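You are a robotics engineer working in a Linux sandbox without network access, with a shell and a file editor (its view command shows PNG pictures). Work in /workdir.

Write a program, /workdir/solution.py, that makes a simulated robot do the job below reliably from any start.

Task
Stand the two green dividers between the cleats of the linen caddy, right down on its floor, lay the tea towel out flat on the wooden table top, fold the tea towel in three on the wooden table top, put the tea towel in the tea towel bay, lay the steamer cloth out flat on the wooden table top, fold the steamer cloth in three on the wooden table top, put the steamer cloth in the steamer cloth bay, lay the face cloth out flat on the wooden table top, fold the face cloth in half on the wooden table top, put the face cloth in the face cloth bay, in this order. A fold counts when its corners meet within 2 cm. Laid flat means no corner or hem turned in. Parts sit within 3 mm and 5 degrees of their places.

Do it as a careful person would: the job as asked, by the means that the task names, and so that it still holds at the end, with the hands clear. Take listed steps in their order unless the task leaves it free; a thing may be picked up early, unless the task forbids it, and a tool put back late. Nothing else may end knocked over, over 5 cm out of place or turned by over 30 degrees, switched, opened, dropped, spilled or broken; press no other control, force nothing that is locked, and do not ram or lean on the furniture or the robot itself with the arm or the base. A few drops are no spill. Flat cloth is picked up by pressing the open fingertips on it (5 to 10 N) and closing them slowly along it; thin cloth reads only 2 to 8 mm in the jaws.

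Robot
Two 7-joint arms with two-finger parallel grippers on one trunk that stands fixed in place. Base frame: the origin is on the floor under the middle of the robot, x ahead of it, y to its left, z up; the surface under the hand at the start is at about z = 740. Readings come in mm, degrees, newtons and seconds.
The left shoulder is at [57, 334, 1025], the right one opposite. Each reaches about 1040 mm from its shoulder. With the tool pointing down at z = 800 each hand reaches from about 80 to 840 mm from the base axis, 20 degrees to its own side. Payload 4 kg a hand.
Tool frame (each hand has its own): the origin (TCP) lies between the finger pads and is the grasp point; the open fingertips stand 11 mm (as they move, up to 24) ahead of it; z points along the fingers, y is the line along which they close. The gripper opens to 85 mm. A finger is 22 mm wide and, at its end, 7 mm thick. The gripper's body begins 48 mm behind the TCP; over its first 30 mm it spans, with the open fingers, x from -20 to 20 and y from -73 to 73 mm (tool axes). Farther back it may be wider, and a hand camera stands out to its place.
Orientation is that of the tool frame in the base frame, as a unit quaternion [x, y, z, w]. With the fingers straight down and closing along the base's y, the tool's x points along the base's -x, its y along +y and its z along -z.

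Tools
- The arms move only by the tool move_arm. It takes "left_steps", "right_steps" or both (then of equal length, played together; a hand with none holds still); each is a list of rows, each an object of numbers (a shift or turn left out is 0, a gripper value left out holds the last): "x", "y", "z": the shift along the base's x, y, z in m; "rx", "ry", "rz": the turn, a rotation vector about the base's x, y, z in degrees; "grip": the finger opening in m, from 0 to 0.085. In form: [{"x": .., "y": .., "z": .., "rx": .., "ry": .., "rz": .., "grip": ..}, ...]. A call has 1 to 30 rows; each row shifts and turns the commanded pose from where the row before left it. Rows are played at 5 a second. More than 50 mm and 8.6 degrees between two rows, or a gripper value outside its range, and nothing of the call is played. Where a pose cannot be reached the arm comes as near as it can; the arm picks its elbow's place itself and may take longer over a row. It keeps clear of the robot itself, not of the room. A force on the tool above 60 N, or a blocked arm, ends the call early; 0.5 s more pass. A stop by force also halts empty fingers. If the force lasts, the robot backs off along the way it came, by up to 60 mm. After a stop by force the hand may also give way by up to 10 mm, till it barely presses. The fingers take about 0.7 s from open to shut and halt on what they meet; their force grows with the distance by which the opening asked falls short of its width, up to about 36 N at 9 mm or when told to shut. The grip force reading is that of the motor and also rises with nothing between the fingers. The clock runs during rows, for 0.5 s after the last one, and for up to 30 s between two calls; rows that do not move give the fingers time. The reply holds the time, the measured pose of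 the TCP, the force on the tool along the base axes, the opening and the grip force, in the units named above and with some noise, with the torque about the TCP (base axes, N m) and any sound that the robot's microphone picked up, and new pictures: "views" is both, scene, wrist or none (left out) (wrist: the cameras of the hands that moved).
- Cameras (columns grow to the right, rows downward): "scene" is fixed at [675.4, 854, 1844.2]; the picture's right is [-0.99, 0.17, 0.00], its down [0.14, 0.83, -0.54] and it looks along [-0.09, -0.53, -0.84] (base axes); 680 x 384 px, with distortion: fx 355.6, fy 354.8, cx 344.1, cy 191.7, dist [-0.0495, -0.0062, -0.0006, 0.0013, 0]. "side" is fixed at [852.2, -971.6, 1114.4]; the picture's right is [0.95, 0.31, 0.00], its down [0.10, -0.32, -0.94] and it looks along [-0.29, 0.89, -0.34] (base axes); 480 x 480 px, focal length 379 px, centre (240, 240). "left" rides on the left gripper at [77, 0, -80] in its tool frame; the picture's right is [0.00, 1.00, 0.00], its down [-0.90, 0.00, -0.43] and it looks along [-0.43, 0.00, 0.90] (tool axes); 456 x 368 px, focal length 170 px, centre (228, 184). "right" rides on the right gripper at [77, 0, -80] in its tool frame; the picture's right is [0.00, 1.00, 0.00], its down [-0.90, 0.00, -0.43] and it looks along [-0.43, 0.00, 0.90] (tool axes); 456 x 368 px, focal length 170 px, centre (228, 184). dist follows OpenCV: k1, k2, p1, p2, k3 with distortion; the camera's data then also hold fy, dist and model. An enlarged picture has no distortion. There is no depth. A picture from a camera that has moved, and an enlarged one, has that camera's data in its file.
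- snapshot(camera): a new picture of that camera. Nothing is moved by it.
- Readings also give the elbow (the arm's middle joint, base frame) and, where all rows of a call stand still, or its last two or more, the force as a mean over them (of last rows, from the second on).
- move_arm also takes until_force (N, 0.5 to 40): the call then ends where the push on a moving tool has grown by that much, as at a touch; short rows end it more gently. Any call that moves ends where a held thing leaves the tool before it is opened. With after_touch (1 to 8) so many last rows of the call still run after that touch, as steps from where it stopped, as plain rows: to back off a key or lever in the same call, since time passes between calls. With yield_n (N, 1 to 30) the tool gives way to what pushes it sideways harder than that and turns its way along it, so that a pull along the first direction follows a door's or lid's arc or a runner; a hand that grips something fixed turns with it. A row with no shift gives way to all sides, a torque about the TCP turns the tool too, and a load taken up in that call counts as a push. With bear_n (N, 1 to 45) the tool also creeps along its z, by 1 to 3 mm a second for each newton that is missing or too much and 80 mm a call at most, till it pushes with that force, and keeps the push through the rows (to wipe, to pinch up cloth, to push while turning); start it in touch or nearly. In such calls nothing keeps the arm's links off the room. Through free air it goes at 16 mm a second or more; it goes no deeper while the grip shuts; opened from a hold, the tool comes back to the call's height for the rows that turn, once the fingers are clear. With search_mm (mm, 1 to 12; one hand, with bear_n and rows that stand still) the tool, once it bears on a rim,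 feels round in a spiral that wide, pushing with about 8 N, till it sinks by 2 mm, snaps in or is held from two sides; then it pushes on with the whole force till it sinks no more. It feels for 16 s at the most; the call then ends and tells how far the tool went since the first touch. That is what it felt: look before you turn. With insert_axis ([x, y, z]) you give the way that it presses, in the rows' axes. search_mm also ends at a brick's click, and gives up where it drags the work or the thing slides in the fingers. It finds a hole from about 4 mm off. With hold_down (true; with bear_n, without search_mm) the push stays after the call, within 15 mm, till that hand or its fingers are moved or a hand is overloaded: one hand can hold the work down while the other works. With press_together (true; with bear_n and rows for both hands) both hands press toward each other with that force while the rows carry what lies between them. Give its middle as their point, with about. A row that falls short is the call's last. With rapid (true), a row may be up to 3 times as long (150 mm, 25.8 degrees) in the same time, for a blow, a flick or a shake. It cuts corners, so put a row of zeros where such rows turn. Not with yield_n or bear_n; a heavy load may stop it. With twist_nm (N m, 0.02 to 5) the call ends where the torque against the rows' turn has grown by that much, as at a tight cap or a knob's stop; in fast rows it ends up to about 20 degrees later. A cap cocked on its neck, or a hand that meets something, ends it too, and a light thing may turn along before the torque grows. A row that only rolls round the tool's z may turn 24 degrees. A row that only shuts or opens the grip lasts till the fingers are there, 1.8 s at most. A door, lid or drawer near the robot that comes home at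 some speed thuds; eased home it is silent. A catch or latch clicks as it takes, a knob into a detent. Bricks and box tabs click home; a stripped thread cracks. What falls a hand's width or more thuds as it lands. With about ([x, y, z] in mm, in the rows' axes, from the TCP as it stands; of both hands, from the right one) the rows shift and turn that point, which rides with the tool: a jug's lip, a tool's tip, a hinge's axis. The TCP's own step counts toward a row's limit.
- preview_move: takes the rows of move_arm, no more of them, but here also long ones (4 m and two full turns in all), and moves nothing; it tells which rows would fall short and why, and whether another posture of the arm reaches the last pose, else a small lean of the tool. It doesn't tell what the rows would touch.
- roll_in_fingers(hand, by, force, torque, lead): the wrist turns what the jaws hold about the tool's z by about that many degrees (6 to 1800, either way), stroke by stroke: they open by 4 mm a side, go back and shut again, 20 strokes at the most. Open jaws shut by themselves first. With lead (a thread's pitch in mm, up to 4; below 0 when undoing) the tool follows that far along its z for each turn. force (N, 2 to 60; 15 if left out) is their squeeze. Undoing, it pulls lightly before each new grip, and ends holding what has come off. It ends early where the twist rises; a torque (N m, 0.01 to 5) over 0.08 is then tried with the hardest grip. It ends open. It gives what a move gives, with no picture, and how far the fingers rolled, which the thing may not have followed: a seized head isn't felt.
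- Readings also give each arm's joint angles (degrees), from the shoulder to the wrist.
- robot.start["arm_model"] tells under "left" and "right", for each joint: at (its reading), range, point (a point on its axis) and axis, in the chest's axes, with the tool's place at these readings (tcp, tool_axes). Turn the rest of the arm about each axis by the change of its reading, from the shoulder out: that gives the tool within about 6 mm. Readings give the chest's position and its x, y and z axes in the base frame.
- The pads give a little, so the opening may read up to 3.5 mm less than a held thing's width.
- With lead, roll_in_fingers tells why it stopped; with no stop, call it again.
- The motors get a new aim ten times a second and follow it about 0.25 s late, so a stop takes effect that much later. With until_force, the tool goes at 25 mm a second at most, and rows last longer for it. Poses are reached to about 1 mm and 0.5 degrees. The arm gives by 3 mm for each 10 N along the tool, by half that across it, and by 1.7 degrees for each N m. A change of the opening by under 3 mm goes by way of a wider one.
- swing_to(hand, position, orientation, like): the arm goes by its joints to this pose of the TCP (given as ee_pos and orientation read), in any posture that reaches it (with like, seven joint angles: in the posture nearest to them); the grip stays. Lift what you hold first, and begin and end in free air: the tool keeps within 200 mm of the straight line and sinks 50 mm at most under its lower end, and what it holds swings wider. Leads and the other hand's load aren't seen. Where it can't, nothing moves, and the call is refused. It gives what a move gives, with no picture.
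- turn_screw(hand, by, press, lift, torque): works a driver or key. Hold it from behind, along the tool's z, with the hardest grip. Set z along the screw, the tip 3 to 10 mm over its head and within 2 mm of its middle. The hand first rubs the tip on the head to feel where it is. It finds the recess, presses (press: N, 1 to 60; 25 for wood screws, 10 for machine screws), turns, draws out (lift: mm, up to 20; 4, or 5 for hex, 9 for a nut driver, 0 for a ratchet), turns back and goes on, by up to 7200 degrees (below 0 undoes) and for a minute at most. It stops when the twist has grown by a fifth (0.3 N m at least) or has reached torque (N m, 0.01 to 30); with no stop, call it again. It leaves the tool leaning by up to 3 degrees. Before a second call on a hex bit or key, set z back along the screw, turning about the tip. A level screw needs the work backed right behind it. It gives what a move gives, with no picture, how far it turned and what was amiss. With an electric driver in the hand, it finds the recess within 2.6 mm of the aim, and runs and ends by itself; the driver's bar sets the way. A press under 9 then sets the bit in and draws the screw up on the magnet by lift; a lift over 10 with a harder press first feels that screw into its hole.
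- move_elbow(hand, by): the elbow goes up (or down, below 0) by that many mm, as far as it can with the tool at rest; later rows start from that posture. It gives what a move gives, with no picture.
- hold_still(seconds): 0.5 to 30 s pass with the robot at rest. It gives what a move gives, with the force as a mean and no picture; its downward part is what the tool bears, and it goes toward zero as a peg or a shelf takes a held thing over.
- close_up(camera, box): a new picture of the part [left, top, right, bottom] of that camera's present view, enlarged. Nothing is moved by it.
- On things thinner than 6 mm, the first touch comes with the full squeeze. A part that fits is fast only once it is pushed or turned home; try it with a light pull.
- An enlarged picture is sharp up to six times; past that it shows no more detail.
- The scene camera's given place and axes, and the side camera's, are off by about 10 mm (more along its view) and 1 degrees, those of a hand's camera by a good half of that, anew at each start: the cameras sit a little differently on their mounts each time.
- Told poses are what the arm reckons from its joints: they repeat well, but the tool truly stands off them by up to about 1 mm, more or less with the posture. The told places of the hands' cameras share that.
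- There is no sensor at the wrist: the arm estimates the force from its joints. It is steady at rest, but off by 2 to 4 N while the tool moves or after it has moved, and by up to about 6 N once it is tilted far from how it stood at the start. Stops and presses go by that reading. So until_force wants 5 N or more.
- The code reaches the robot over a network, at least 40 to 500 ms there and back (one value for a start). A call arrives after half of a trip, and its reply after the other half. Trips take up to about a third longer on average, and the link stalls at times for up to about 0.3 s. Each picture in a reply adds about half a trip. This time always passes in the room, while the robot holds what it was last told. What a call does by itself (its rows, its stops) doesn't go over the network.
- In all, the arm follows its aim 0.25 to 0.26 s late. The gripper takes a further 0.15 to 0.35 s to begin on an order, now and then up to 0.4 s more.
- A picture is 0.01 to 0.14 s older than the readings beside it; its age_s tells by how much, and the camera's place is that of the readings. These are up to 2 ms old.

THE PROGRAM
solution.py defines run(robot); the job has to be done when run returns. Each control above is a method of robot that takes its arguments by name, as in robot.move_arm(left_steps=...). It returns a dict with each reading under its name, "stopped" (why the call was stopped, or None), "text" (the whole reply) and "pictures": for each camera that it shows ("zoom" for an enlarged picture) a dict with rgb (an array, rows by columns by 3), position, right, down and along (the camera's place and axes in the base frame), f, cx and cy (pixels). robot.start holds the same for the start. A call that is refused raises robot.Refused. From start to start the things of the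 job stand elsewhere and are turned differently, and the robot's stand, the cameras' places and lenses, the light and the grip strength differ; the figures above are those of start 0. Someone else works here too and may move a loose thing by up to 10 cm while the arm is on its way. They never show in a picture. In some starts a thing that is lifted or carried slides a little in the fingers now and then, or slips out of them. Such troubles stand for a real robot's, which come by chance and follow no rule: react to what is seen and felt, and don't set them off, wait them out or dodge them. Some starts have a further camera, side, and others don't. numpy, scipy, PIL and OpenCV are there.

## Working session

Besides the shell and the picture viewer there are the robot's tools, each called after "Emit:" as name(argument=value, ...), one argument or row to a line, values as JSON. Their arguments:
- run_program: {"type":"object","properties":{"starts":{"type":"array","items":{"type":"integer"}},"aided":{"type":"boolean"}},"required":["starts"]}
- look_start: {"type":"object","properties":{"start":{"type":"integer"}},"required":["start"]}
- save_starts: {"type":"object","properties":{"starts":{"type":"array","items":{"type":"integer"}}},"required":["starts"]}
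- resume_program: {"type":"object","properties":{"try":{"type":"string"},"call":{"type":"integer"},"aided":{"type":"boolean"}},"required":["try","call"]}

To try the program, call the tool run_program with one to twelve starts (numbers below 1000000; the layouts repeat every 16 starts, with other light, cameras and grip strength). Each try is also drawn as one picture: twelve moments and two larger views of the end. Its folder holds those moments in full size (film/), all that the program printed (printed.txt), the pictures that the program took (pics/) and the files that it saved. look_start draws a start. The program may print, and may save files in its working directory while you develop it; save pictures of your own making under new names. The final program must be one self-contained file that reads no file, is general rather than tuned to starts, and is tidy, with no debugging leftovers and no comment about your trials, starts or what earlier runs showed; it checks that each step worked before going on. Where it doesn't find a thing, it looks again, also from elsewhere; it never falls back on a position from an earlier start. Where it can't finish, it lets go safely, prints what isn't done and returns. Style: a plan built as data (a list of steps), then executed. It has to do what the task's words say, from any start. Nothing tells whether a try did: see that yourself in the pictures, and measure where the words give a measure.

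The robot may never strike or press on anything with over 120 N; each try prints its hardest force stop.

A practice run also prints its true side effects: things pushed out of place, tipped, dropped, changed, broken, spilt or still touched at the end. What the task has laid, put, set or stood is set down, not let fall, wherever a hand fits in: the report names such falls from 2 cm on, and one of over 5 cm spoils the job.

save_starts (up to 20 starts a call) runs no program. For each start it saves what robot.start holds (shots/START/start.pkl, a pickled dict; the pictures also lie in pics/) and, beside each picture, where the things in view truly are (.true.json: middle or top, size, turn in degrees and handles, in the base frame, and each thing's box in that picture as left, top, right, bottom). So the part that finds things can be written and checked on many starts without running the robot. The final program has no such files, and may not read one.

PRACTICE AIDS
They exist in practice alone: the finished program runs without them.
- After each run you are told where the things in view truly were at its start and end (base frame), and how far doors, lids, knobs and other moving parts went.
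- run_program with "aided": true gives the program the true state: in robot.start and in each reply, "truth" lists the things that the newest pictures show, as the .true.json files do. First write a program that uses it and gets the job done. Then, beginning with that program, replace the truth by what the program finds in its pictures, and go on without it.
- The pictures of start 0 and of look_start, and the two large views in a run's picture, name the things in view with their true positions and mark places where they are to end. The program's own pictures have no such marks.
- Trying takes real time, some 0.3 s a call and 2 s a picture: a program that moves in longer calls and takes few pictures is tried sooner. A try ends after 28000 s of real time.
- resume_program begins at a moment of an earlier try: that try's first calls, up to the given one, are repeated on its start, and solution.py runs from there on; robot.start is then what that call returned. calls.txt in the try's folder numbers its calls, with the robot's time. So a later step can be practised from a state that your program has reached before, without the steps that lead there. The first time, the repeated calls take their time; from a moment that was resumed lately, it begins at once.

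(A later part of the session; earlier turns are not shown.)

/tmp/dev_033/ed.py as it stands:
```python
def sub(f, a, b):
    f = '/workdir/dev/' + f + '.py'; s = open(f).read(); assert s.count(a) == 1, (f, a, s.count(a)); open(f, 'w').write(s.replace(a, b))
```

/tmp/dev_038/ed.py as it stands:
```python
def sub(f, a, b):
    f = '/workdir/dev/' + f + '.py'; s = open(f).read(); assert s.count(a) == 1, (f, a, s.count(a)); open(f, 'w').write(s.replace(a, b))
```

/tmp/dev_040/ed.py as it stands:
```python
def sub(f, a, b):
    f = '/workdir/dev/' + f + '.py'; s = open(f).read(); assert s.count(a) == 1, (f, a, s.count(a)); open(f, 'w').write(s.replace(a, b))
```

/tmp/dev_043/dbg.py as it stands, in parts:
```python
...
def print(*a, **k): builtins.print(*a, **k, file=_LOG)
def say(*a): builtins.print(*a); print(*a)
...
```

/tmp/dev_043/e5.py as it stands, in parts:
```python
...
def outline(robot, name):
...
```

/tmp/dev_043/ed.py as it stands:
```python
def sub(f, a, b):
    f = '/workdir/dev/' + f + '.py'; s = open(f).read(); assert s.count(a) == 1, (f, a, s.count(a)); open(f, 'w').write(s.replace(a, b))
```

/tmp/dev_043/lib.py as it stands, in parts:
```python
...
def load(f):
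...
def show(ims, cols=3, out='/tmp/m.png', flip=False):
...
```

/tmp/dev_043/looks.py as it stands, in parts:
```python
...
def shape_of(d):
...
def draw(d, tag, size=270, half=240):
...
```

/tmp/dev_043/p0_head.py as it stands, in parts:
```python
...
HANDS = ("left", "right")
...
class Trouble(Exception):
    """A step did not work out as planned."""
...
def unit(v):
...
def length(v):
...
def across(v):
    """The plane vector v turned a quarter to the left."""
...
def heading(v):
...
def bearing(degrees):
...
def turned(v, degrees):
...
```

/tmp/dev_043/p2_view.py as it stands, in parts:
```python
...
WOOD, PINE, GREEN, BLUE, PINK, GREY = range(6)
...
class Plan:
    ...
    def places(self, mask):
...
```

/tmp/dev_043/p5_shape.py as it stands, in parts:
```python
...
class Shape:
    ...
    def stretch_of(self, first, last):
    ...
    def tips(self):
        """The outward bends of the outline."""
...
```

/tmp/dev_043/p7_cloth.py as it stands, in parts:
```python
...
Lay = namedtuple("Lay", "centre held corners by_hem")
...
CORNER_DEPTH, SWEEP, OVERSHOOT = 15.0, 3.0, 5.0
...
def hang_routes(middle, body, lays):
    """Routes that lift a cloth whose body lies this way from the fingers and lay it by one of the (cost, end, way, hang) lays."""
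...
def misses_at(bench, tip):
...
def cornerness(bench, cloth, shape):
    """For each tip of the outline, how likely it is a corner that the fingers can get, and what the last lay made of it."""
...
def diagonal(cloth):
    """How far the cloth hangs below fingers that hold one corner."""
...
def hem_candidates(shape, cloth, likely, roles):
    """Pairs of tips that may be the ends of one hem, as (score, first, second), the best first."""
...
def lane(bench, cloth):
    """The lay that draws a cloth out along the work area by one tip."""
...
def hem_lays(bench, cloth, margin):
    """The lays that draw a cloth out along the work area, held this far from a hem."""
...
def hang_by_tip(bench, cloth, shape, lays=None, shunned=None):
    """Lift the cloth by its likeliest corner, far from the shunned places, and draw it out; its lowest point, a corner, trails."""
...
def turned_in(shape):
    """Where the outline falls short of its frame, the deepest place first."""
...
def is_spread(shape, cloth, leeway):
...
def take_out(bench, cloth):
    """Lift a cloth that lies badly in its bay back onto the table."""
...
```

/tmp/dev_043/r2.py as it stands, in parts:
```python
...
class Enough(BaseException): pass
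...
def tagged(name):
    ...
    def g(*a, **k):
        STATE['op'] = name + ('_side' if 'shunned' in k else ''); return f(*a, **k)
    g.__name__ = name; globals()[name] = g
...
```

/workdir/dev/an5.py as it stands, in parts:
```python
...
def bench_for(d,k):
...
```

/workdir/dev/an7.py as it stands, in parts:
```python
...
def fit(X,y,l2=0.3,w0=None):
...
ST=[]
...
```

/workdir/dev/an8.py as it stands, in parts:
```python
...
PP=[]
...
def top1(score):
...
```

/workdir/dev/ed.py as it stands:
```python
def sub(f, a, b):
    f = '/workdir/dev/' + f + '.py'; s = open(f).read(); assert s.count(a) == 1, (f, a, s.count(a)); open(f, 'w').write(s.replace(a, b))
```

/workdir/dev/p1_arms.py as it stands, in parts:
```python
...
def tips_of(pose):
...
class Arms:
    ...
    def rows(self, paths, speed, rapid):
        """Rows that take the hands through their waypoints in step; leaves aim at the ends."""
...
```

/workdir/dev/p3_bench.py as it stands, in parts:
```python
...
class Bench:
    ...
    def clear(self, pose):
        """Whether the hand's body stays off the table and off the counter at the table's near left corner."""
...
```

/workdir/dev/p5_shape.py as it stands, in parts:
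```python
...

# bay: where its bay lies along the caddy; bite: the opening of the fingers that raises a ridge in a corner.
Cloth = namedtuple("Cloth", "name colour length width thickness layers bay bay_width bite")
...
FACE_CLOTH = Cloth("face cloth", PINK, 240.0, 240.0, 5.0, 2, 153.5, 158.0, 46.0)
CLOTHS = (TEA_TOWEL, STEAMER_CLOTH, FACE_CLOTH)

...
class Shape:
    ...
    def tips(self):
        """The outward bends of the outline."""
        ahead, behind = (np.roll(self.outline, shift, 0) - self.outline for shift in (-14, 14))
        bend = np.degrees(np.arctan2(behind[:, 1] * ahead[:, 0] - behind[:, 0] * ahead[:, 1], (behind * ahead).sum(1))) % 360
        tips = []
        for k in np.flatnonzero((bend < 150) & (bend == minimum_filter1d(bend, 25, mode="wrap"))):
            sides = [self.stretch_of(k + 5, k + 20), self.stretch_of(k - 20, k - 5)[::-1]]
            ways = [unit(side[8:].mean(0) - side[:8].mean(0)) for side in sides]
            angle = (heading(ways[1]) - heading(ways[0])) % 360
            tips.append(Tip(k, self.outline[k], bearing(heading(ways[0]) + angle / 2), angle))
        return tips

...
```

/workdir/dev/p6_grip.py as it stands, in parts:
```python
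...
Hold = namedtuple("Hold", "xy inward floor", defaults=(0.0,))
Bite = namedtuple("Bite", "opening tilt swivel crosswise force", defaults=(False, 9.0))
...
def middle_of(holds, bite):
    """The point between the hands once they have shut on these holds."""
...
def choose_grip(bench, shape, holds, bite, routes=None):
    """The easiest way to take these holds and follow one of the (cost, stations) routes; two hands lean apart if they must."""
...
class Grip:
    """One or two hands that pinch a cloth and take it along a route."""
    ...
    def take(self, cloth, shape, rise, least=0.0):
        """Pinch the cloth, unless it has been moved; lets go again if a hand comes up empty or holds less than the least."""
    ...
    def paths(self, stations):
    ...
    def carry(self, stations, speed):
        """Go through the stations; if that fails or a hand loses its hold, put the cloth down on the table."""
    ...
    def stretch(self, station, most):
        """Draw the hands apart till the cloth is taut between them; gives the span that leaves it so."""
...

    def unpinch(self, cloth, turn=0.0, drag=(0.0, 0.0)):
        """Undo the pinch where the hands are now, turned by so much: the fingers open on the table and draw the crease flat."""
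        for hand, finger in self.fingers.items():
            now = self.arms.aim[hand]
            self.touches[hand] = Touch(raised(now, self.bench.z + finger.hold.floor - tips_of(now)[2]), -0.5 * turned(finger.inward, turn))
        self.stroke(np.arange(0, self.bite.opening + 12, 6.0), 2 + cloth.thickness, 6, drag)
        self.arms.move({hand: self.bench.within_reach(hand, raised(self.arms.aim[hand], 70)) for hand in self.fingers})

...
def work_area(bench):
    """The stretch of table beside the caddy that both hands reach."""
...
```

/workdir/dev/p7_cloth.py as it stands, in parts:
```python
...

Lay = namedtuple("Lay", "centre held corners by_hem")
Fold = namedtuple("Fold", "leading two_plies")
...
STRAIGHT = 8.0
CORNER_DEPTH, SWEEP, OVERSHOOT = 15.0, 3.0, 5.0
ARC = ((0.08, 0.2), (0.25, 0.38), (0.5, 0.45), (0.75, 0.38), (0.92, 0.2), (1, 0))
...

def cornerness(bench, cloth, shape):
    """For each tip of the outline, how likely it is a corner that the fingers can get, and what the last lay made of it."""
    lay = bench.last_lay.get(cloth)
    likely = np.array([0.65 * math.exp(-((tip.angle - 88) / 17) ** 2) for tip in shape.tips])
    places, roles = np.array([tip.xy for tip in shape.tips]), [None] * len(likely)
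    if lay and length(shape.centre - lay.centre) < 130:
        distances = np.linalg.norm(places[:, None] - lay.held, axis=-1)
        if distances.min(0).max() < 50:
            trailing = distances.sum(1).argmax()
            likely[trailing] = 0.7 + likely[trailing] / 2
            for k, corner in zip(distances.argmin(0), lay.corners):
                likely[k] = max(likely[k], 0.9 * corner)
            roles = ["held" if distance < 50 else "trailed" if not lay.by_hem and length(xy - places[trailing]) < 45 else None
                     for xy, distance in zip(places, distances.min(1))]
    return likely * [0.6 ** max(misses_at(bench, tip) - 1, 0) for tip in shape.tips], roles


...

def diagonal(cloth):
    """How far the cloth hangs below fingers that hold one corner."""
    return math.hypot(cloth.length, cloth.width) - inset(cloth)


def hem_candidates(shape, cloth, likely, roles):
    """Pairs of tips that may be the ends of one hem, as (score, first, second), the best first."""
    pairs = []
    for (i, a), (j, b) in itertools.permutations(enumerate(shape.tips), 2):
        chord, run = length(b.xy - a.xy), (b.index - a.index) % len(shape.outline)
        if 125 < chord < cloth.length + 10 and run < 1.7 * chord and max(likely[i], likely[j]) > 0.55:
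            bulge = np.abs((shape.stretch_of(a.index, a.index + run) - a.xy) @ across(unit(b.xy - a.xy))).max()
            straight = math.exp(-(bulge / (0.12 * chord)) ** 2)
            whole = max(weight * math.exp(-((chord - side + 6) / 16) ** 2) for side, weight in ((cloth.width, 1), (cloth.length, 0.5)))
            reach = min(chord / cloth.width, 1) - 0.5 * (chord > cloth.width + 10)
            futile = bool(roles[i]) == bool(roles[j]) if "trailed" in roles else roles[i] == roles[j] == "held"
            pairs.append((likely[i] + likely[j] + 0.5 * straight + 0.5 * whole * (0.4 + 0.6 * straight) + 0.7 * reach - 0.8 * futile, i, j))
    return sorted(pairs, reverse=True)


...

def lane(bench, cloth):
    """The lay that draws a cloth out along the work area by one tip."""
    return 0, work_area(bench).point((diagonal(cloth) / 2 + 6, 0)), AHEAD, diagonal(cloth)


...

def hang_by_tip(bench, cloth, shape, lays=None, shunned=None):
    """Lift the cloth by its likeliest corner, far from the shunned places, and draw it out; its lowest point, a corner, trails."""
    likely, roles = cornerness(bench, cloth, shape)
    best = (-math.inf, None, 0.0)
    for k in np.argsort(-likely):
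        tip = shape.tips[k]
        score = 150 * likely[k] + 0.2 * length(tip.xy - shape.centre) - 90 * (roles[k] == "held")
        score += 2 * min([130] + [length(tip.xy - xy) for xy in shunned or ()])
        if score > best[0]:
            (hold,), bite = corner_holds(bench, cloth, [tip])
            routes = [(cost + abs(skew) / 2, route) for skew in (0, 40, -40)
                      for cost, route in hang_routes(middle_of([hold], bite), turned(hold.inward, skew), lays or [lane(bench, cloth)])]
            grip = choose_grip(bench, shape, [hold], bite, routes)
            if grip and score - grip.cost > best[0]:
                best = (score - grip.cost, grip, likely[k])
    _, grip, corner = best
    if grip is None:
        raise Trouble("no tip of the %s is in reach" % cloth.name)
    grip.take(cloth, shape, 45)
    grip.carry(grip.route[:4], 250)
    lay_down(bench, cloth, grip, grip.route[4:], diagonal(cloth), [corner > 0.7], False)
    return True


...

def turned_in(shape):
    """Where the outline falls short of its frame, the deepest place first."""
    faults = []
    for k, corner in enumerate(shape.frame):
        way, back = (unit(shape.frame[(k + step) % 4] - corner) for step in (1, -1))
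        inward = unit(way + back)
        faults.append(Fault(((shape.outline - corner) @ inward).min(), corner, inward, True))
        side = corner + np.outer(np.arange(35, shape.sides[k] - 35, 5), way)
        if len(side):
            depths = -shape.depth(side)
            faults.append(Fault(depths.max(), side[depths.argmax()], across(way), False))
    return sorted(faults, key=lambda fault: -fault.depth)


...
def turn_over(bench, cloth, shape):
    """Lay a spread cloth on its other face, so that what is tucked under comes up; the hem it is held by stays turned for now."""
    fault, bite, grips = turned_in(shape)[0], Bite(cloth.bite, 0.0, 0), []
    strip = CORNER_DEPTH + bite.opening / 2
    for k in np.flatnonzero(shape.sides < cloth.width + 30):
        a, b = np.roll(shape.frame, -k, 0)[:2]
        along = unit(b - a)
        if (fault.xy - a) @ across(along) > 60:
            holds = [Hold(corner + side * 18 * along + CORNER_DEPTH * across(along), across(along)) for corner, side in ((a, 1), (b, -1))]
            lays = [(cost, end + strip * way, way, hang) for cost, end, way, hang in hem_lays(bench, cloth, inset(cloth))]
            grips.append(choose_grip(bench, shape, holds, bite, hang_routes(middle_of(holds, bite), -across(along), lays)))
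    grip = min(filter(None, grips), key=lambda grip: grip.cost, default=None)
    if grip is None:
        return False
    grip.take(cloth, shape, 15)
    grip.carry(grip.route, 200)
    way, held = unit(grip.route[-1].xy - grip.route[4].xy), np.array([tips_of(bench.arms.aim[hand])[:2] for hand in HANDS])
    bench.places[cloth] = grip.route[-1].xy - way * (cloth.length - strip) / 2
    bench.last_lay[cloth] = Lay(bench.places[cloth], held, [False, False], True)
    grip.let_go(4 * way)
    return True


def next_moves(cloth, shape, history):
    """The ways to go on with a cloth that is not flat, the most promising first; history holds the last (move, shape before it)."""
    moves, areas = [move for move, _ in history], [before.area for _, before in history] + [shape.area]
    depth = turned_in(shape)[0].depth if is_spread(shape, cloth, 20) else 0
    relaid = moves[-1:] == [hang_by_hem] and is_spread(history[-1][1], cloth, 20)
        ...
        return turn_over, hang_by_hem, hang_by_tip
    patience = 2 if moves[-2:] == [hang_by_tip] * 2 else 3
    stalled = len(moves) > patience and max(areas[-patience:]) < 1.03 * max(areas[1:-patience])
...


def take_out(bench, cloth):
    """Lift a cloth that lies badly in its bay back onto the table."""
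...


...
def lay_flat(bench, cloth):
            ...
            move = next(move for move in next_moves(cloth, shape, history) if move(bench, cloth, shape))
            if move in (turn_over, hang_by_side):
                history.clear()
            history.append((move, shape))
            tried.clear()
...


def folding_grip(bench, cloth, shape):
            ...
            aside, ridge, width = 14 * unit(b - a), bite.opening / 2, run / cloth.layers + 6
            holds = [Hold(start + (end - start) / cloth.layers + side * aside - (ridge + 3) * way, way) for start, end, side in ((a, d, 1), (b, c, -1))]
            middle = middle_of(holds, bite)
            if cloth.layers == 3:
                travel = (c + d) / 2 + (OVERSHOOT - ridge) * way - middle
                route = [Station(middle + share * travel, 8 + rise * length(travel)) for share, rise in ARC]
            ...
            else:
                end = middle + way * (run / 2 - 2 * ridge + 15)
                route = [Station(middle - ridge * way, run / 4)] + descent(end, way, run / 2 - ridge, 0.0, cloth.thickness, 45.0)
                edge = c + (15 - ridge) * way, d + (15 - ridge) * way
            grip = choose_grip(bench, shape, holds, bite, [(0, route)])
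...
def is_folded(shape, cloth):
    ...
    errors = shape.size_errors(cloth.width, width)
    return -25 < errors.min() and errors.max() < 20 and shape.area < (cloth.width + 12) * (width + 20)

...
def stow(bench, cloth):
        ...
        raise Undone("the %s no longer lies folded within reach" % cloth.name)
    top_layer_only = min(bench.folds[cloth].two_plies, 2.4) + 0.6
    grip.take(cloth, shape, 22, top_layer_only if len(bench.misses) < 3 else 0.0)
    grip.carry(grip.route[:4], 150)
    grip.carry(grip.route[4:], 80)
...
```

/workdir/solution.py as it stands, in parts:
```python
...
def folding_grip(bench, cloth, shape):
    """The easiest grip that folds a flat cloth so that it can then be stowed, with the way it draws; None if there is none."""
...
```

View /tmp/m.png

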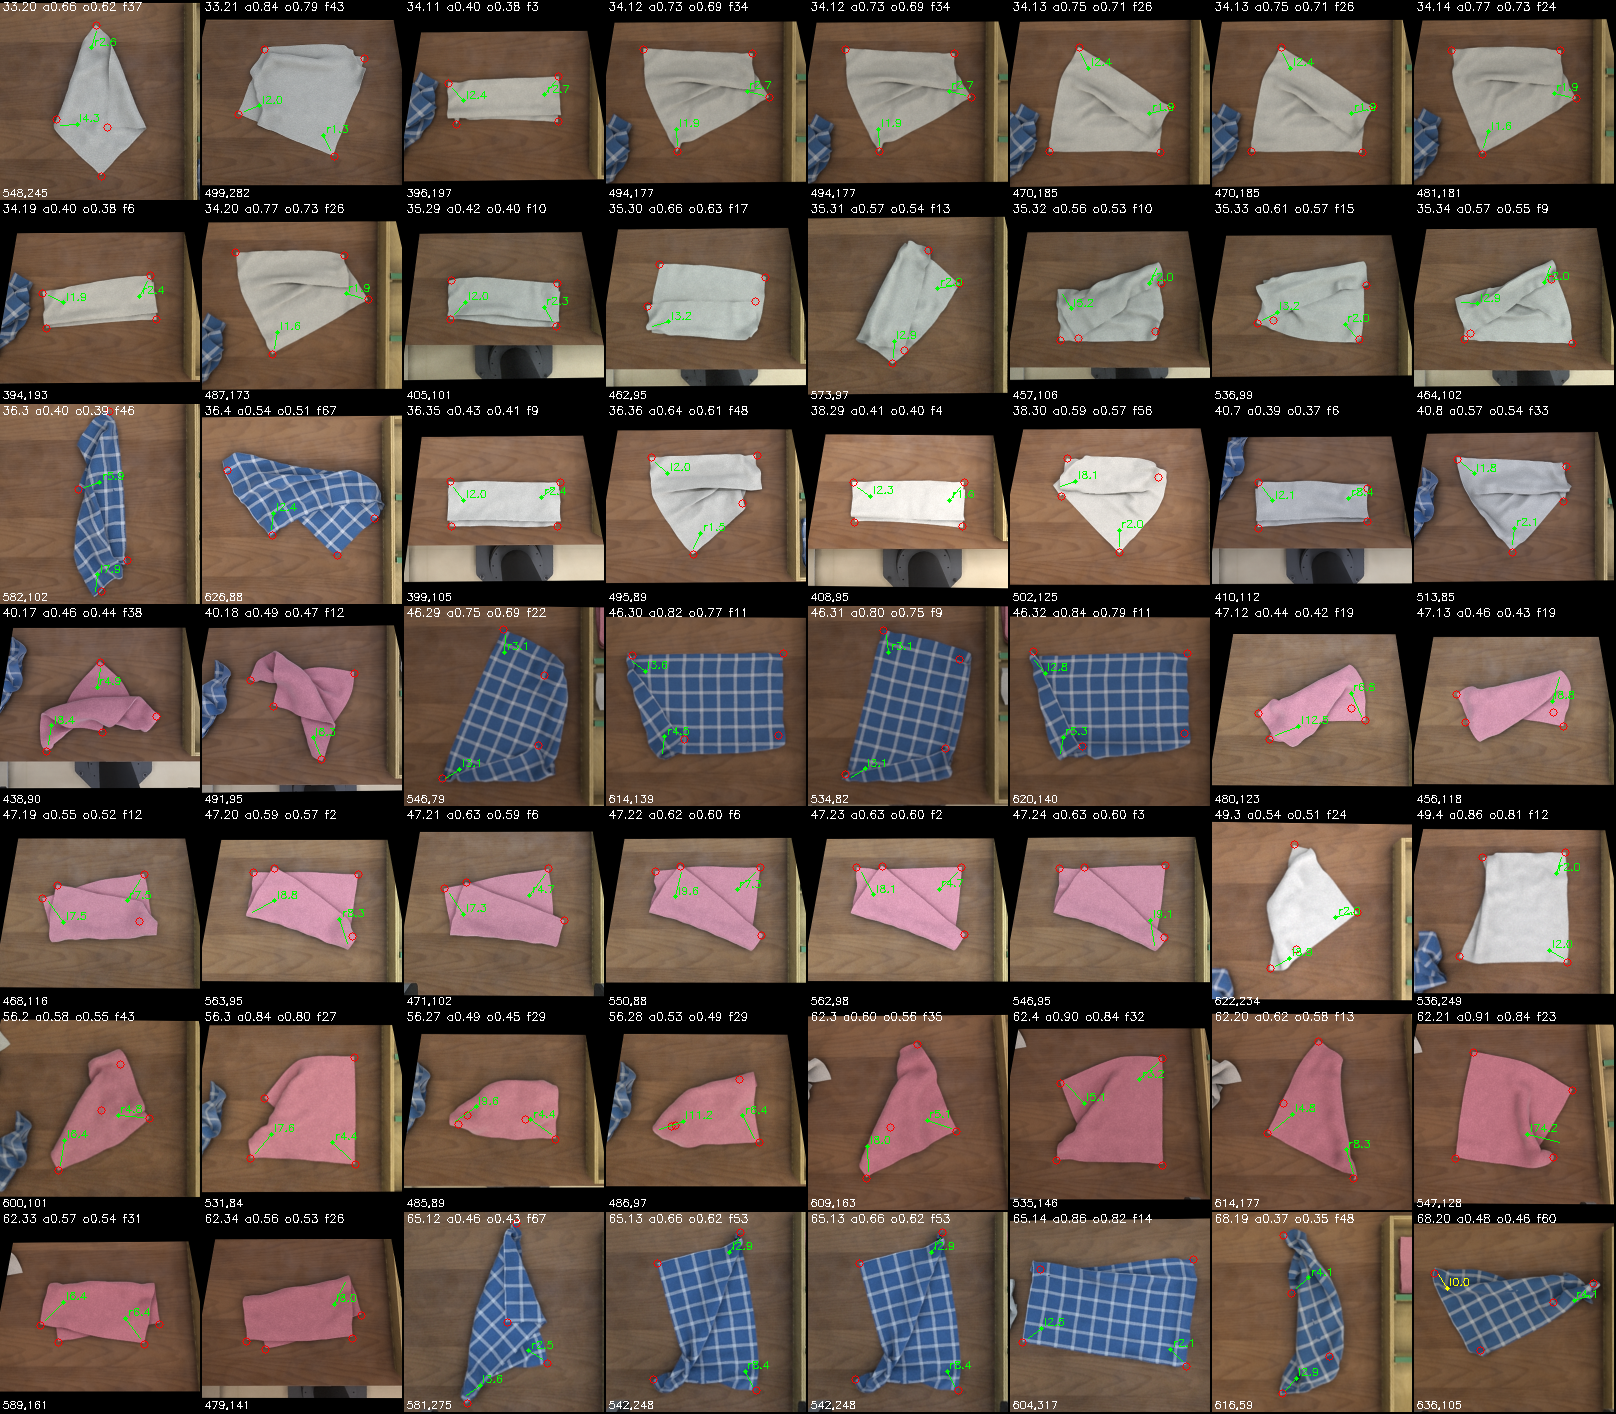

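```bash
cd /workdir; cat > /tmp/weak.py <<'E'
import pickle,numpy as np,re,collections,math
R=pickle.load(open('/tmp/R.pkl','rb')); L=np.linalg.norm; rows=[]
for r in R:
    if not r['acts'] or r['name']!='fac' or 'hang' not in (r['op'] or ''): continue
    acts,op,res=r['acts'][0]; C=r['C']
    run,k,i=re.split('[/:]',r['id']); log=open('/workdir/runs/%s_start%s/log.txt'%(run,k)).read(); a=log.index('LOOK %s '%i); b=log.find('LOOK %d '%(int(i)+1)); part=log[a:b]
    ls=part[part.index('OPEN'):].split('\n')[1:]; fin=None
    for l in ls:
        if ' move_arm 1 ' in l: fin=dict(re.findall(r'([LR]) \[[^\]]*\] F\[[^\]]*\] o([\d.]+)/',l)); break
    if not fin: continue
    for (h,xy,inw),o in zip(acts,res):
        outer=xy-inw*op; d=L(C[:,:2]-outer,axis=1)
        if d.min()<30 and (d<60).sum()==1 and h[0].upper() in fin:
            v=outer-C[d.argmin(),:2]; rows.append((round(op),r['bite'] and r['bite'][4],v@inw,abs(v[0]*inw[1]-v[1]*inw[0]),C[d.argmin(),2]-740,float(fin[h[0].upper()]),r['bite'] and r['bite'][-1]))
def tab(name,key):
    S=collections.defaultdict(list)
    for x in rows: S[key(x)].append(x[5])
    print(name,' | '.join('%s n%d miss %.2f weak %.2f dbl %.2f'%(k,len(v),np.mean(np.array(v)<.5),np.mean((np.array(v)>=.5)&(np.array(v)<3.4)),np.mean(np.array(v)>6.3)) for k,v in sorted(S.items(),key=str) if len(v)>4))
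tab('bite',lambda x:(x[0],x[1],x[6])); tab('along',lambda x:int(x[2]//4*4)); tab('aside',lambda x:int(x[3]//3*3)); tab('z',lambda x:min(int(x[4]//4*4),16))
E
python3 /tmp/weak.py | sed 's/ | /\n    /g'
```

```text
bite (44, 9.0, 15.0) n52 miss 0.23 weak 0.13 dbl 0.10
    (46, 9.0, 15.0) n87 miss 0.11 weak 0.25 dbl 0.13
    (50, 9.0, 15.0) n14 miss 0.36 weak 0.29 dbl 0.00
    (54, 9.0, 15.0) n12 miss 0.25 weak 0.42 dbl 0.17
    (58, 9.0, 15.0) n93 miss 0.02 weak 0.10 dbl 0.25
along -8 n8 miss 0.00 weak 0.00 dbl 0.62
    0 n5 miss 0.00 weak 0.20 dbl 0.80
    12 n153 miss 0.12 weak 0.20 dbl 0.08
    16 n67 miss 0.21 weak 0.24 dbl 0.16
    20 n6 miss 0.00 weak 0.00 dbl 0.00
    4 n5 miss 0.00 weak 0.00 dbl 0.40
    8 n12 miss 0.00 weak 0.00 dbl 0.25
aside 0 n207 miss 0.15 weak 0.21 dbl 0.10
    15 n5 miss 0.00 weak 0.00 dbl 0.80
    21 n5 miss 0.00 weak 0.00 dbl 0.40
    3 n29 miss 0.00 weak 0.07 dbl 0.28
    6 n11 miss 0.00 weak 0.18 dbl 0.18
z 0 n153 miss 0.15 weak 0.22 dbl 0.12
    12 n7 miss 0.00 weak 0.00 dbl 0.14
    16 n7 miss 0.00 weak 0.00 dbl 0.71
    4 n75 miss 0.09 weak 0.12 dbl 0.12
    8 n27 miss 0.07 weak 0.19 dbl 0.30
```

```bash
cd /workdir; cat > /tmp/t.py <<'E'
exec(open('/workdir/dev/an8.py').read().split("if __name__=='__main__':\n    y=")[0])
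y=[p[1] for p in PP]
for R_,c0,sg in ((10,100,15),(14,97,14),(14,92,18),(8,102,16),(10,96,20),(10,92,24)):
    for st in ST:
        s=st['s']; n=len(s.outline)
        c=[math.exp(-((((heading(s.outline[(t.index-R_)%n]-t.xy)-heading(s.outline[(t.index+R_)%n]-t.xy))%360)-c0)/sg)**2) for t in s.tips]
        for f,adj,i,j in st['P']: f['c']=c[i]+c[j]
    sel=['1','c','out','wholerun','depth','toolong','slack','reach']
    w,l=fit([[p[0][k] for k in sel] for p in PP],y); print(R_,c0,sg,'%.3f'%l,'top1 %.2f/%d'%top1(lambda f:sum(f[k]*x for k,x in zip(sel,w))),dict(zip(sel,w.round(1).tolist())))
E
python3 /tmp/t.py
```

```text
10 100 15 0.195 top1 0.75/669 {'1': -6.2, 'c': 2.1, 'out': -4.6, 'wholerun': 1.6, 'depth': 2.1, 'toolong': -2.6, 'slack': -0.7, 'reach': 1.2}
14 97 14 0.199 top1 0.73/669 {'1': -6.0, 'c': 1.9, 'out': -4.6, 'wholerun': 1.6, 'depth': 2.0, 'toolong': -2.5, 'slack': -0.6, 'reach': 1.1}
14 92 18 0.197 top1 0.75/669 {'1': -5.9, 'c': 2.1, 'out': -4.2, 'wholerun': 1.6, 'depth': 2.0, 'toolong': -2.5, 'slack': -1.0, 'reach': 0.9}
8 102 16 0.195 top1 0.73/669 {'1': -6.1, 'c': 2.1, 'out': -4.6, 'wholerun': 1.5, 'depth': 2.1, 'toolong': -2.6, 'slack': -0.8, 'reach': 1.2}
10 96 20 0.193 top1 0.74/669 {'1': -6.3, 'c': 2.3, 'out': -4.3, 'wholerun': 1.6, 'depth': 2.0, 'toolong': -2.6, 'slack': -1.0, 'reach': 1.0}
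10 92 24 0.193 top1 0.75/669 {'1': -6.3, 'c': 2.4, 'out': -4.1, 'wholerun': 1.6, 'depth': 2.0, 'toolong': -2.6, 'slack': -1.2, 'reach': 0.9}
```

```bash
cd /workdir; cat > /tmp/e2.py <<'E'
exec(open('/workdir/dev/ed.py').read())
def between_(f,a,b,new):
    p='/workdir/dev/%s.py'%f; s=open(p).read(); i=s.index(a); j=s.index(b,i); open(p,'w').write(s[:i]+new+s[j:])
between_('p5_shape','# bay: where','CLOTHS = ','''# bay: where its bay lies along the caddy; overshoot: how far past its place a fold is drawn.
Cloth = namedtuple("Cloth", "name colour length width thickness layers bay bay_width overshoot")
TEA_TOWEL = Cloth("tea towel", BLUE, 380.0, 250.0, 2.0, 3, -150.0, 165.0, 6.0)
STEAMER_CLOTH = Cloth("steamer cloth", GREY, 250.0, 250.0, 2.0, 3, 3.5, 118.0, 10.0)
FACE_CLOTH = Cloth("face cloth", PINK, 240.0, 240.0, 5.0, 2, 153.5, 158.0, 15.0)
''')
sub('p5_shape','bearing(heading(ways[0]) + angle / 2), angle))','bearing(heading(ways[0]) + angle / 2), bend[k]))')
sub('p7_cloth','"centre held corners by_hem"','"centre held"')
sub('p7_cloth','CORNER_DEPTH, SWEEP, OVERSHOOT = 15.0, 3.0, 5.0','CORNER_DEPTH, SWEEP = 12.0, 3.0')
between_('p7_cloth','def cornerness(','def diagonal(','''def cornerness(bench, tip):
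    """How likely a tip of the outline is a corner that the fingers can get."""
    return math.exp(-((tip.angle - 92) / 18) ** 2) - 0.4 * max(misses_at(bench, tip) - 1, 0)


def held_tips(bench, cloth, shape):
    """For each tip of the outline, whether the last lay held the cloth there."""
    lay = bench.last_lay.get(cloth)
    in_place = lay is not None and length(shape.centre - lay.centre) < 130
    return [in_place and min(length(tip.xy - xy) for xy in lay.held) < 45 for tip in shape.tips]


def corner_opening(cloth):
    """The opening of the fingers that raises a ridge in a corner; stiffer cloth needs more."""
    return 26 + 5 * cloth.thickness


def corner_holds(bench, cloth, tips):
    """The holds and the bite that raise a ridge across these tips; a wider bite where the fingers have come up empty."""
    misses = min(max(misses_at(bench, tip) for tip in tips), 3)
    holds = [Hold(tip.xy + tip.inward * CORNER_DEPTH, tip.inward) for tip in tips]
    return holds, Bite(corner_opening(cloth) * (1 + misses / 6), 0.0, 24)


def inset(cloth):
    """How far from its corner a cloth is held."""
    return CORNER_DEPTH + corner_opening(cloth)


def firm_hold(cloth):
    """The least opening that a hold on two plies reads; a single ply slips out."""
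    return 0.65 * cloth.thickness


''')
between_('p7_cloth','def hem_candidates(','def lane(','''def hem_candidates(bench, cloth, shape, stuck):
    """Pairs of tips by which the cloth is likely to fall open, as (score, first, second), the best first."""
    held, pairs = held_tips(bench, cloth, shape), []
    for (i, a), (j, b) in itertools.permutations(enumerate(shape.tips), 2):
        chord, run = length(b.xy - a.xy), (b.index - a.index) % len(shape.outline)
        if 140 < chord < max(cloth.length + 10, 295) and run < min(1.9 * chord, len(shape.outline) / 2):
            inward = across(unit(b.xy - a.xy))
            bulge = ((a.xy - shape.stretch_of(a.index, a.index + run)) @ inward).max() / chord
            behind = ((shape.outline - a.xy) @ inward).max() / cloth.length
            whole = max(math.exp(-((run - side) / 25) ** 2) for side in (cloth.width, cloth.length))
            score = 2.1 * (cornerness(bench, a) + cornerness(bench, b)) + 1.6 * whole + 3 * behind + 1.5 * min(chord / cloth.width, 1)
            score -= 4.2 * bulge + 2 * (run / chord - 1) + (chord > cloth.length + 8)
            score -= 2 * (held[i] and held[j]) + (2 if stuck else 0.3) * (held[i] + held[j])
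            pairs.append((score, i, j))
    return sorted(pairs, reverse=True)


def lay_down(bench, cloth, grip, stations, hang):
    """Draw the hanging cloth out along the stations, undo the pinch, and note where the held tips are."""
    grip.carry(stations, 200)
    end, way = stations[-1], unit(stations[-1].xy - stations[0].xy)
    drag = (SWEEP + 8) * way
    held = [tips_of(bench.arms.aim[hand])[:2] - inset(cloth) * turned(finger.inward, end.turn) + drag for hand, finger in grip.fingers.items()]
    grip.unpinch(cloth, end.turn, drag)
    bench.places[cloth] = end.xy - way * (hang / 2 - 20)
    bench.last_lay[cloth] = Lay(bench.places[cloth], held)


''')
between_('p7_cloth','def hang_by_tip(','def turned_in(','''def hang_by_tip(bench, cloth, shape, lays=None):
    """Lift the cloth by its likeliest corner and draw it out; its lowest point, a corner, trails."""
    scores = [100 * cornerness(bench, tip) + 0.5 * length(tip.xy - shape.centre) - 90 * held
              for tip, held in zip(shape.tips, held_tips(bench, cloth, shape))]
    best, grip = -math.inf, None
    for k in np.argsort(scores)[::-1]:
        if scores[k] > best:
            (hold,), bite = corner_holds(bench, cloth, [shape.tips[k]])
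            routes = [(cost + abs(skew) / 2, route) for skew in (0, 40, -40)
                      for cost, route in hang_routes(middle_of([hold], bite), turned(hold.inward, skew), lays or [lane(bench, cloth)])]
            option = choose_grip(bench, shape, [hold], bite, routes)
            if option and scores[k] - option.cost > best:
                best, grip = scores[k] - option.cost, option
    if grip is None:
        raise Trouble("no tip of the %s is in reach" % cloth.name)
    grip.take(cloth, shape, 45, firm_hold(cloth))
    grip.carry(grip.route[:4], 250)
    lay_down(bench, cloth, grip, grip.route[4:], diagonal(cloth))
    return True


def hang_by_hem(bench, cloth, shape):
    """Lift the cloth by two tips, draw the edge between them taut and lay the cloth out; False if no such edge is in reach."""
    history, margin = bench.history[cloth], 0.7 * inset(cloth)
    stuck = bool(history) and shape.area < 1.06 * history[-1][1].area and not is_spread(shape, cloth, 30)
    best, grip = 2.0, None
    for score, i, j in hem_candidates(bench, cloth, shape, stuck)[:5]:
        if score > best + 0.4:
            holds, bite = corner_holds(bench, cloth, [shape.tips[i], shape.tips[j]])
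            routes = hang_routes(middle_of(holds, bite), across(unit(holds[1].xy - holds[0].xy)), hem_lays(bench, cloth, margin))
            option = choose_grip(bench, shape, holds, bite, routes)
            if option and score - option.cost / 120 > best:
                best, grip = score - option.cost / 120, option
    if grip is None:
        return False
    grip.take(cloth, shape, 35, firm_hold(cloth))
    grip.carry(grip.route[:4], 250)
    span = grip.stretch(grip.route[3], cloth.length - 2 * margin + 25)
    aside = np.array([0.0, max(span + 2 * margin + 10 - work_area(bench).size[1], 0) / 2])
    down = [station._replace(xy=station.xy + aside, span=span) for station in grip.route[4:]]
    lay_down(bench, cloth, grip, down if grip.paths(down) else grip.route[4:], cloth.length - margin)
    return True


''')
sub('p7_cloth','Bite(cloth.bite, 0.0, 0), []','Bite(corner_opening(cloth), 0.0, 0), []')
sub('p7_cloth','Lay(bench.places[cloth], held, [False, False], True)','Lay(bench.places[cloth], held)')
sub('p7_cloth','''np.array([tips_of(bench.arms.aim[hand])[:2] for hand in HANDS])''','''[tips_of(bench.arms.aim[hand])[:2] for hand in HANDS]''')
between_('p7_cloth','    patience = 2 if','def take_out(','''    stalled = moves[-4:] == [hang_by_hem] * 4 and max(areas[-3:]) < 1.04 * max(areas[-5:-3]) and not is_spread(shape, cloth, 30)
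    return (hang_by_tip,) if stalled else (hang_by_hem, hang_by_tip)


''')
sub('p7_cloth','''            if move in (turn_over, hang_by_side):
                history.clear()
''','')
sub('p7_cloth','(ridge + 3) * way','(ridge + (5.5 if cloth.layers == 3 else 3)) * way')
sub('p7_cloth','(OVERSHOOT - ridge)','(cloth.overshoot - ridge)')
sub('p7_cloth','(run / 2 - 2 * ridge + 15)','(run / 2 - 2 * ridge + cloth.overshoot)')
sub('p7_cloth','edge = c + (15 - ridge) * way, d + (15 - ridge) * way','edge = c + (cloth.overshoot - ridge) * way, d + (cloth.overshoot - ridge) * way')
sub('p7_cloth','''    return -25 < errors.min() and''','''    return (-25 if cloth.layers == 3 else -45) < errors.min() and''')
sub('p7_cloth','''    top_layer_only = min(bench.folds[cloth].two_plies, 2.4) + 0.6
    grip.take(cloth, shape, 22, top_layer_only if len(bench.misses) < 3 else 0.0)
''','''    retried = bool(bench.misses)
    grip.take(cloth, shape, 22)
    if min(map(bench.arms.opening, HANDS)) < min(bench.folds[cloth].two_plies, 2.4) + 0.5:
        grip.unpinch(cloth, share=0.5)
        bench.misses = [] if retried else [shape.centre]
        raise (Undone if retried else Trouble)("the fingers got only the top layer of the %s" % cloth.name)
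''')
sub('p6_grip','def unpinch(self, cloth, turn=0.0, drag=(0.0, 0.0)):','def unpinch(self, cloth, turn=0.0, drag=(0.0, 0.0), share=1.0):')
sub('p6_grip','np.arange(0, self.bite.opening + 12, 6.0)','np.arange(0, share * (self.bite.opening + 12) + 1, 6.0)')
E
python3 /tmp/e2.py; grep -n "cloth.bite\|hang_by_side\|OVERSHOOT" dev/p*.py
cat > dev/v3.py <<'E'
import random
T_END = 900
_r = K % 3
CLOTHS = CLOTHS[_r:] + CLOTHS[:_r]
PLAN = PLAN[:3] + PLAN[3 + 3 * _r:] + PLAN[3:3 + 3 * _r]
_rng = random.Random(K); _V = {}
def corner_opening(cloth): return _V.get(cloth, (12, 26 + 5 * cloth.thickness, 9))[1]
def corner_holds(bench, cloth, tips):
    depth, opening, force = _V.get(cloth, (12, 26 + 5 * cloth.thickness, 9))
    misses = min(max(misses_at(bench, tip) for tip in tips), 3)
    STATE['pinch'] = (depth, opening, force, misses)
    return [Hold(tip.xy + tip.inward * depth, tip.inward) for tip in tips], Bite(opening * (1 + misses / 6), 0.0, 24, force=force)
_find3 = find_cloth
def find_cloth(bench, cloth):
    _V[cloth] = _rng.choice([(11, 52, 9), (11, 48, 12), (6, 48, 9)] if cloth.thickness > 3 else [(13, 37, 9), (9, 33, 9), (6, 30, 9)]); STATE['pinch'] = ''
    return _find3(bench, cloth)
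E
cat > dev/an9.py <<'E'
exec(open('/workdir/dev/an5.py').read().split("if __name__=='__main__':\n  for f")[0])
from collections import Counter
N=Counter(); T=[]; ims=[]
class Stop(Exception): pass
def fake(self,*a): raise Stop(self)
Grip.take=fake
for k in map(int,sys.argv[2:]):
    D=pickle.load(open('/workdir/runs/%s_start%d/looks.pkl'%(sys.argv[1],k),'rb')); b=None
    for i,d in enumerate(D):
        if d['step']!='lay_flat' or not d['acts'] or 'hang' not in d.get('op',''): continue
        cl,s=shape_of(d); b=b or bench_for(d,k); b.last_lay={cl:Lay(*d['lay'][:2])} if d['lay'] else {}; b.history={cl:[]}
        t=time.time()
        try: hang_by_hem(b,cl,s); g=None
        except Stop as e: g=e.args[0]
        T.append(time.time()-t); N[g and abs(g.fingers['left'].pitch)]+=1
        ims.append(draw(dict(d,acts=[([(h,f.place,f.inward) for h,f in g.fingers.items()],g.bite.opening,[abs(f.pitch)+1 for f in g.fingers.values()])] if g else []),'%d.%d'%(k,i),200,230))
say(N,np.mean(T),max(T)); show(ims[:48],8)
E
python3 dev/an9.py 043 67 72
```

```text
Counter({0.0: 34, 7.0: 12, 14.0: 8, None: 5, 22.0: 2}) 0.479952124298596 1.8267097473144531
```

View /tmp/m.png

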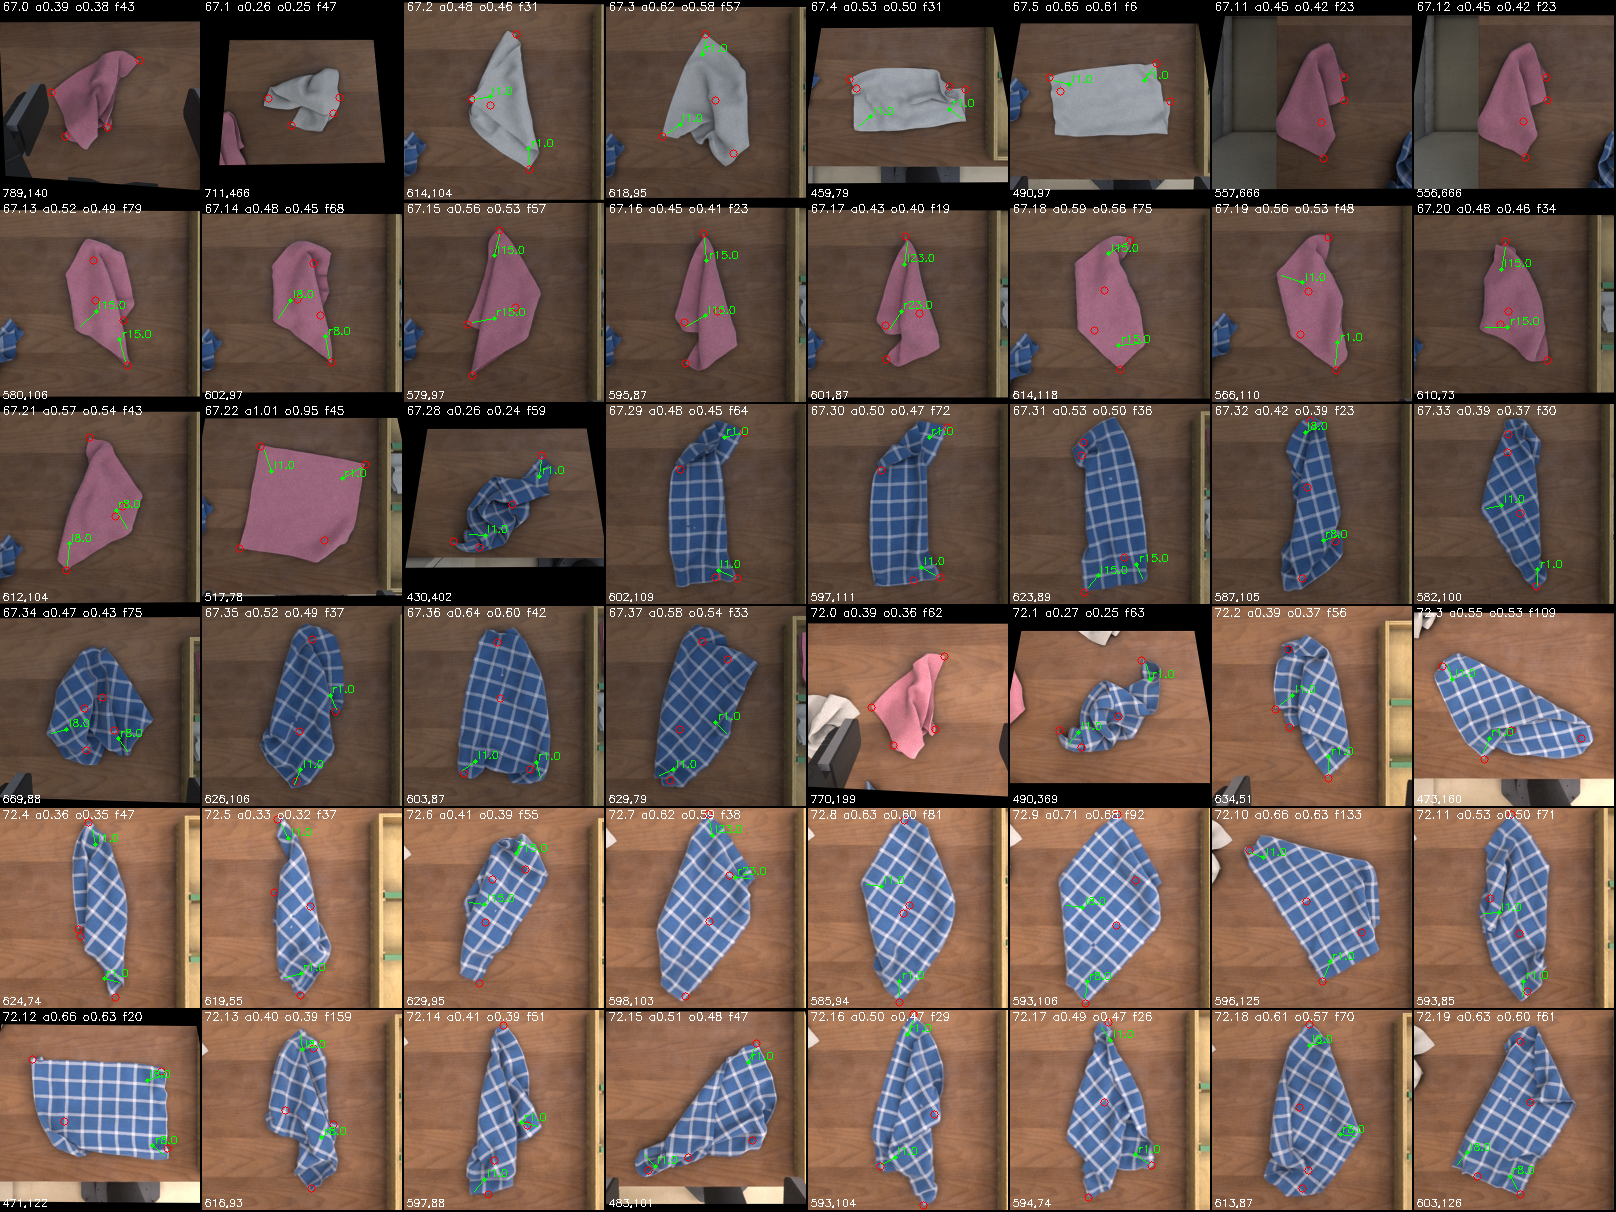

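```bash
cd /workdir; sed -i 's/lay_flat, (\(.*\),), 14)/lay_flat, (\1,), 40)/' dev/p8_plan.py; sed -i "s/STATE\['op'\] = name + ('_side' if 'shunned' in k else '')/STATE['op'] = name/" dev/r2.py; grep -n "lay_flat" dev/p8_plan.py; ./mk.sh r2 v3; python3 -m pyflakes solution.py 2>&1 | head; cat > /tmp/smoke.py <<'E'
exec(open('/workdir/dev/an5.py').read().split("if __name__=='__main__':\n  for f")[0])
has_moved=lambda *a: False
for k,i,fn in ((67,15,'hang_by_hem'),(67,28,'hang_by_hem'),(67,1,'hang_by_tip'),(72,19,'hang_by_hem'),(64,4,'turn_over'),(67,7,'fold'),(67,24,'fold'),(69,9,'fold')):
    d=pickle.load(open('/workdir/runs/043_start%d/looks.pkl'%k,'rb'))[i]; cl,s=shape_of(d); b=bench_for(d,k); b.history={cl:[]}; m=b.robot._r; m.mingap=m.minslack=1e9
    t=time.time(); c=m.st['clock']
    if fn=='fold':
        g=folding_grip(b,cl,s); say(fn,g and (g[0].cost,g[1]),time.time()-t); continue
    r=globals()[fn](b,cl,s); say(fn,r,round(m.mingap),round(m.minslack),round(m.st['clock']-c),round(time.time()-t,1))
E
python3 /tmp/smoke.py; cp -r dev /tmp/dev_044
```

```text
11:    Step("lay the tea towel out flat", lay_flat, (TEA_TOWEL,), 40),
14:    Step("lay the steamer cloth out flat", lay_flat, (STEAMER_CLOTH,), 40),
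17:    Step("lay the face cloth out flat", lay_flat, (FACE_CLOTH,), 40),
1806 solution.py
python3.13: No module named pyflakes
Traceback (most recent call last):
  File "/tmp/smoke.py", line 8, in <module>
    r=globals()[fn](b,cl,s); say(fn,r,round(m.mingap),round(m.minslack),round(m.st['clock']-c),round(time.time()-t,1))
  File "/workdir/dev/p7_cloth.py", line 157, in hang_by_hem
    grip.take(cloth, shape, 35, firm_hold(cloth))
    ~~~~~~~~~^^^^^^^^^^^^^^^^^^^^^^^^^^^^^^^^^^^^
  File "/workdir/dev/p6_grip.py", line 144, in take
    raise Trouble("the fingers missed the %s" % cloth.name)
Trouble: the fingers missed the face cloth
```

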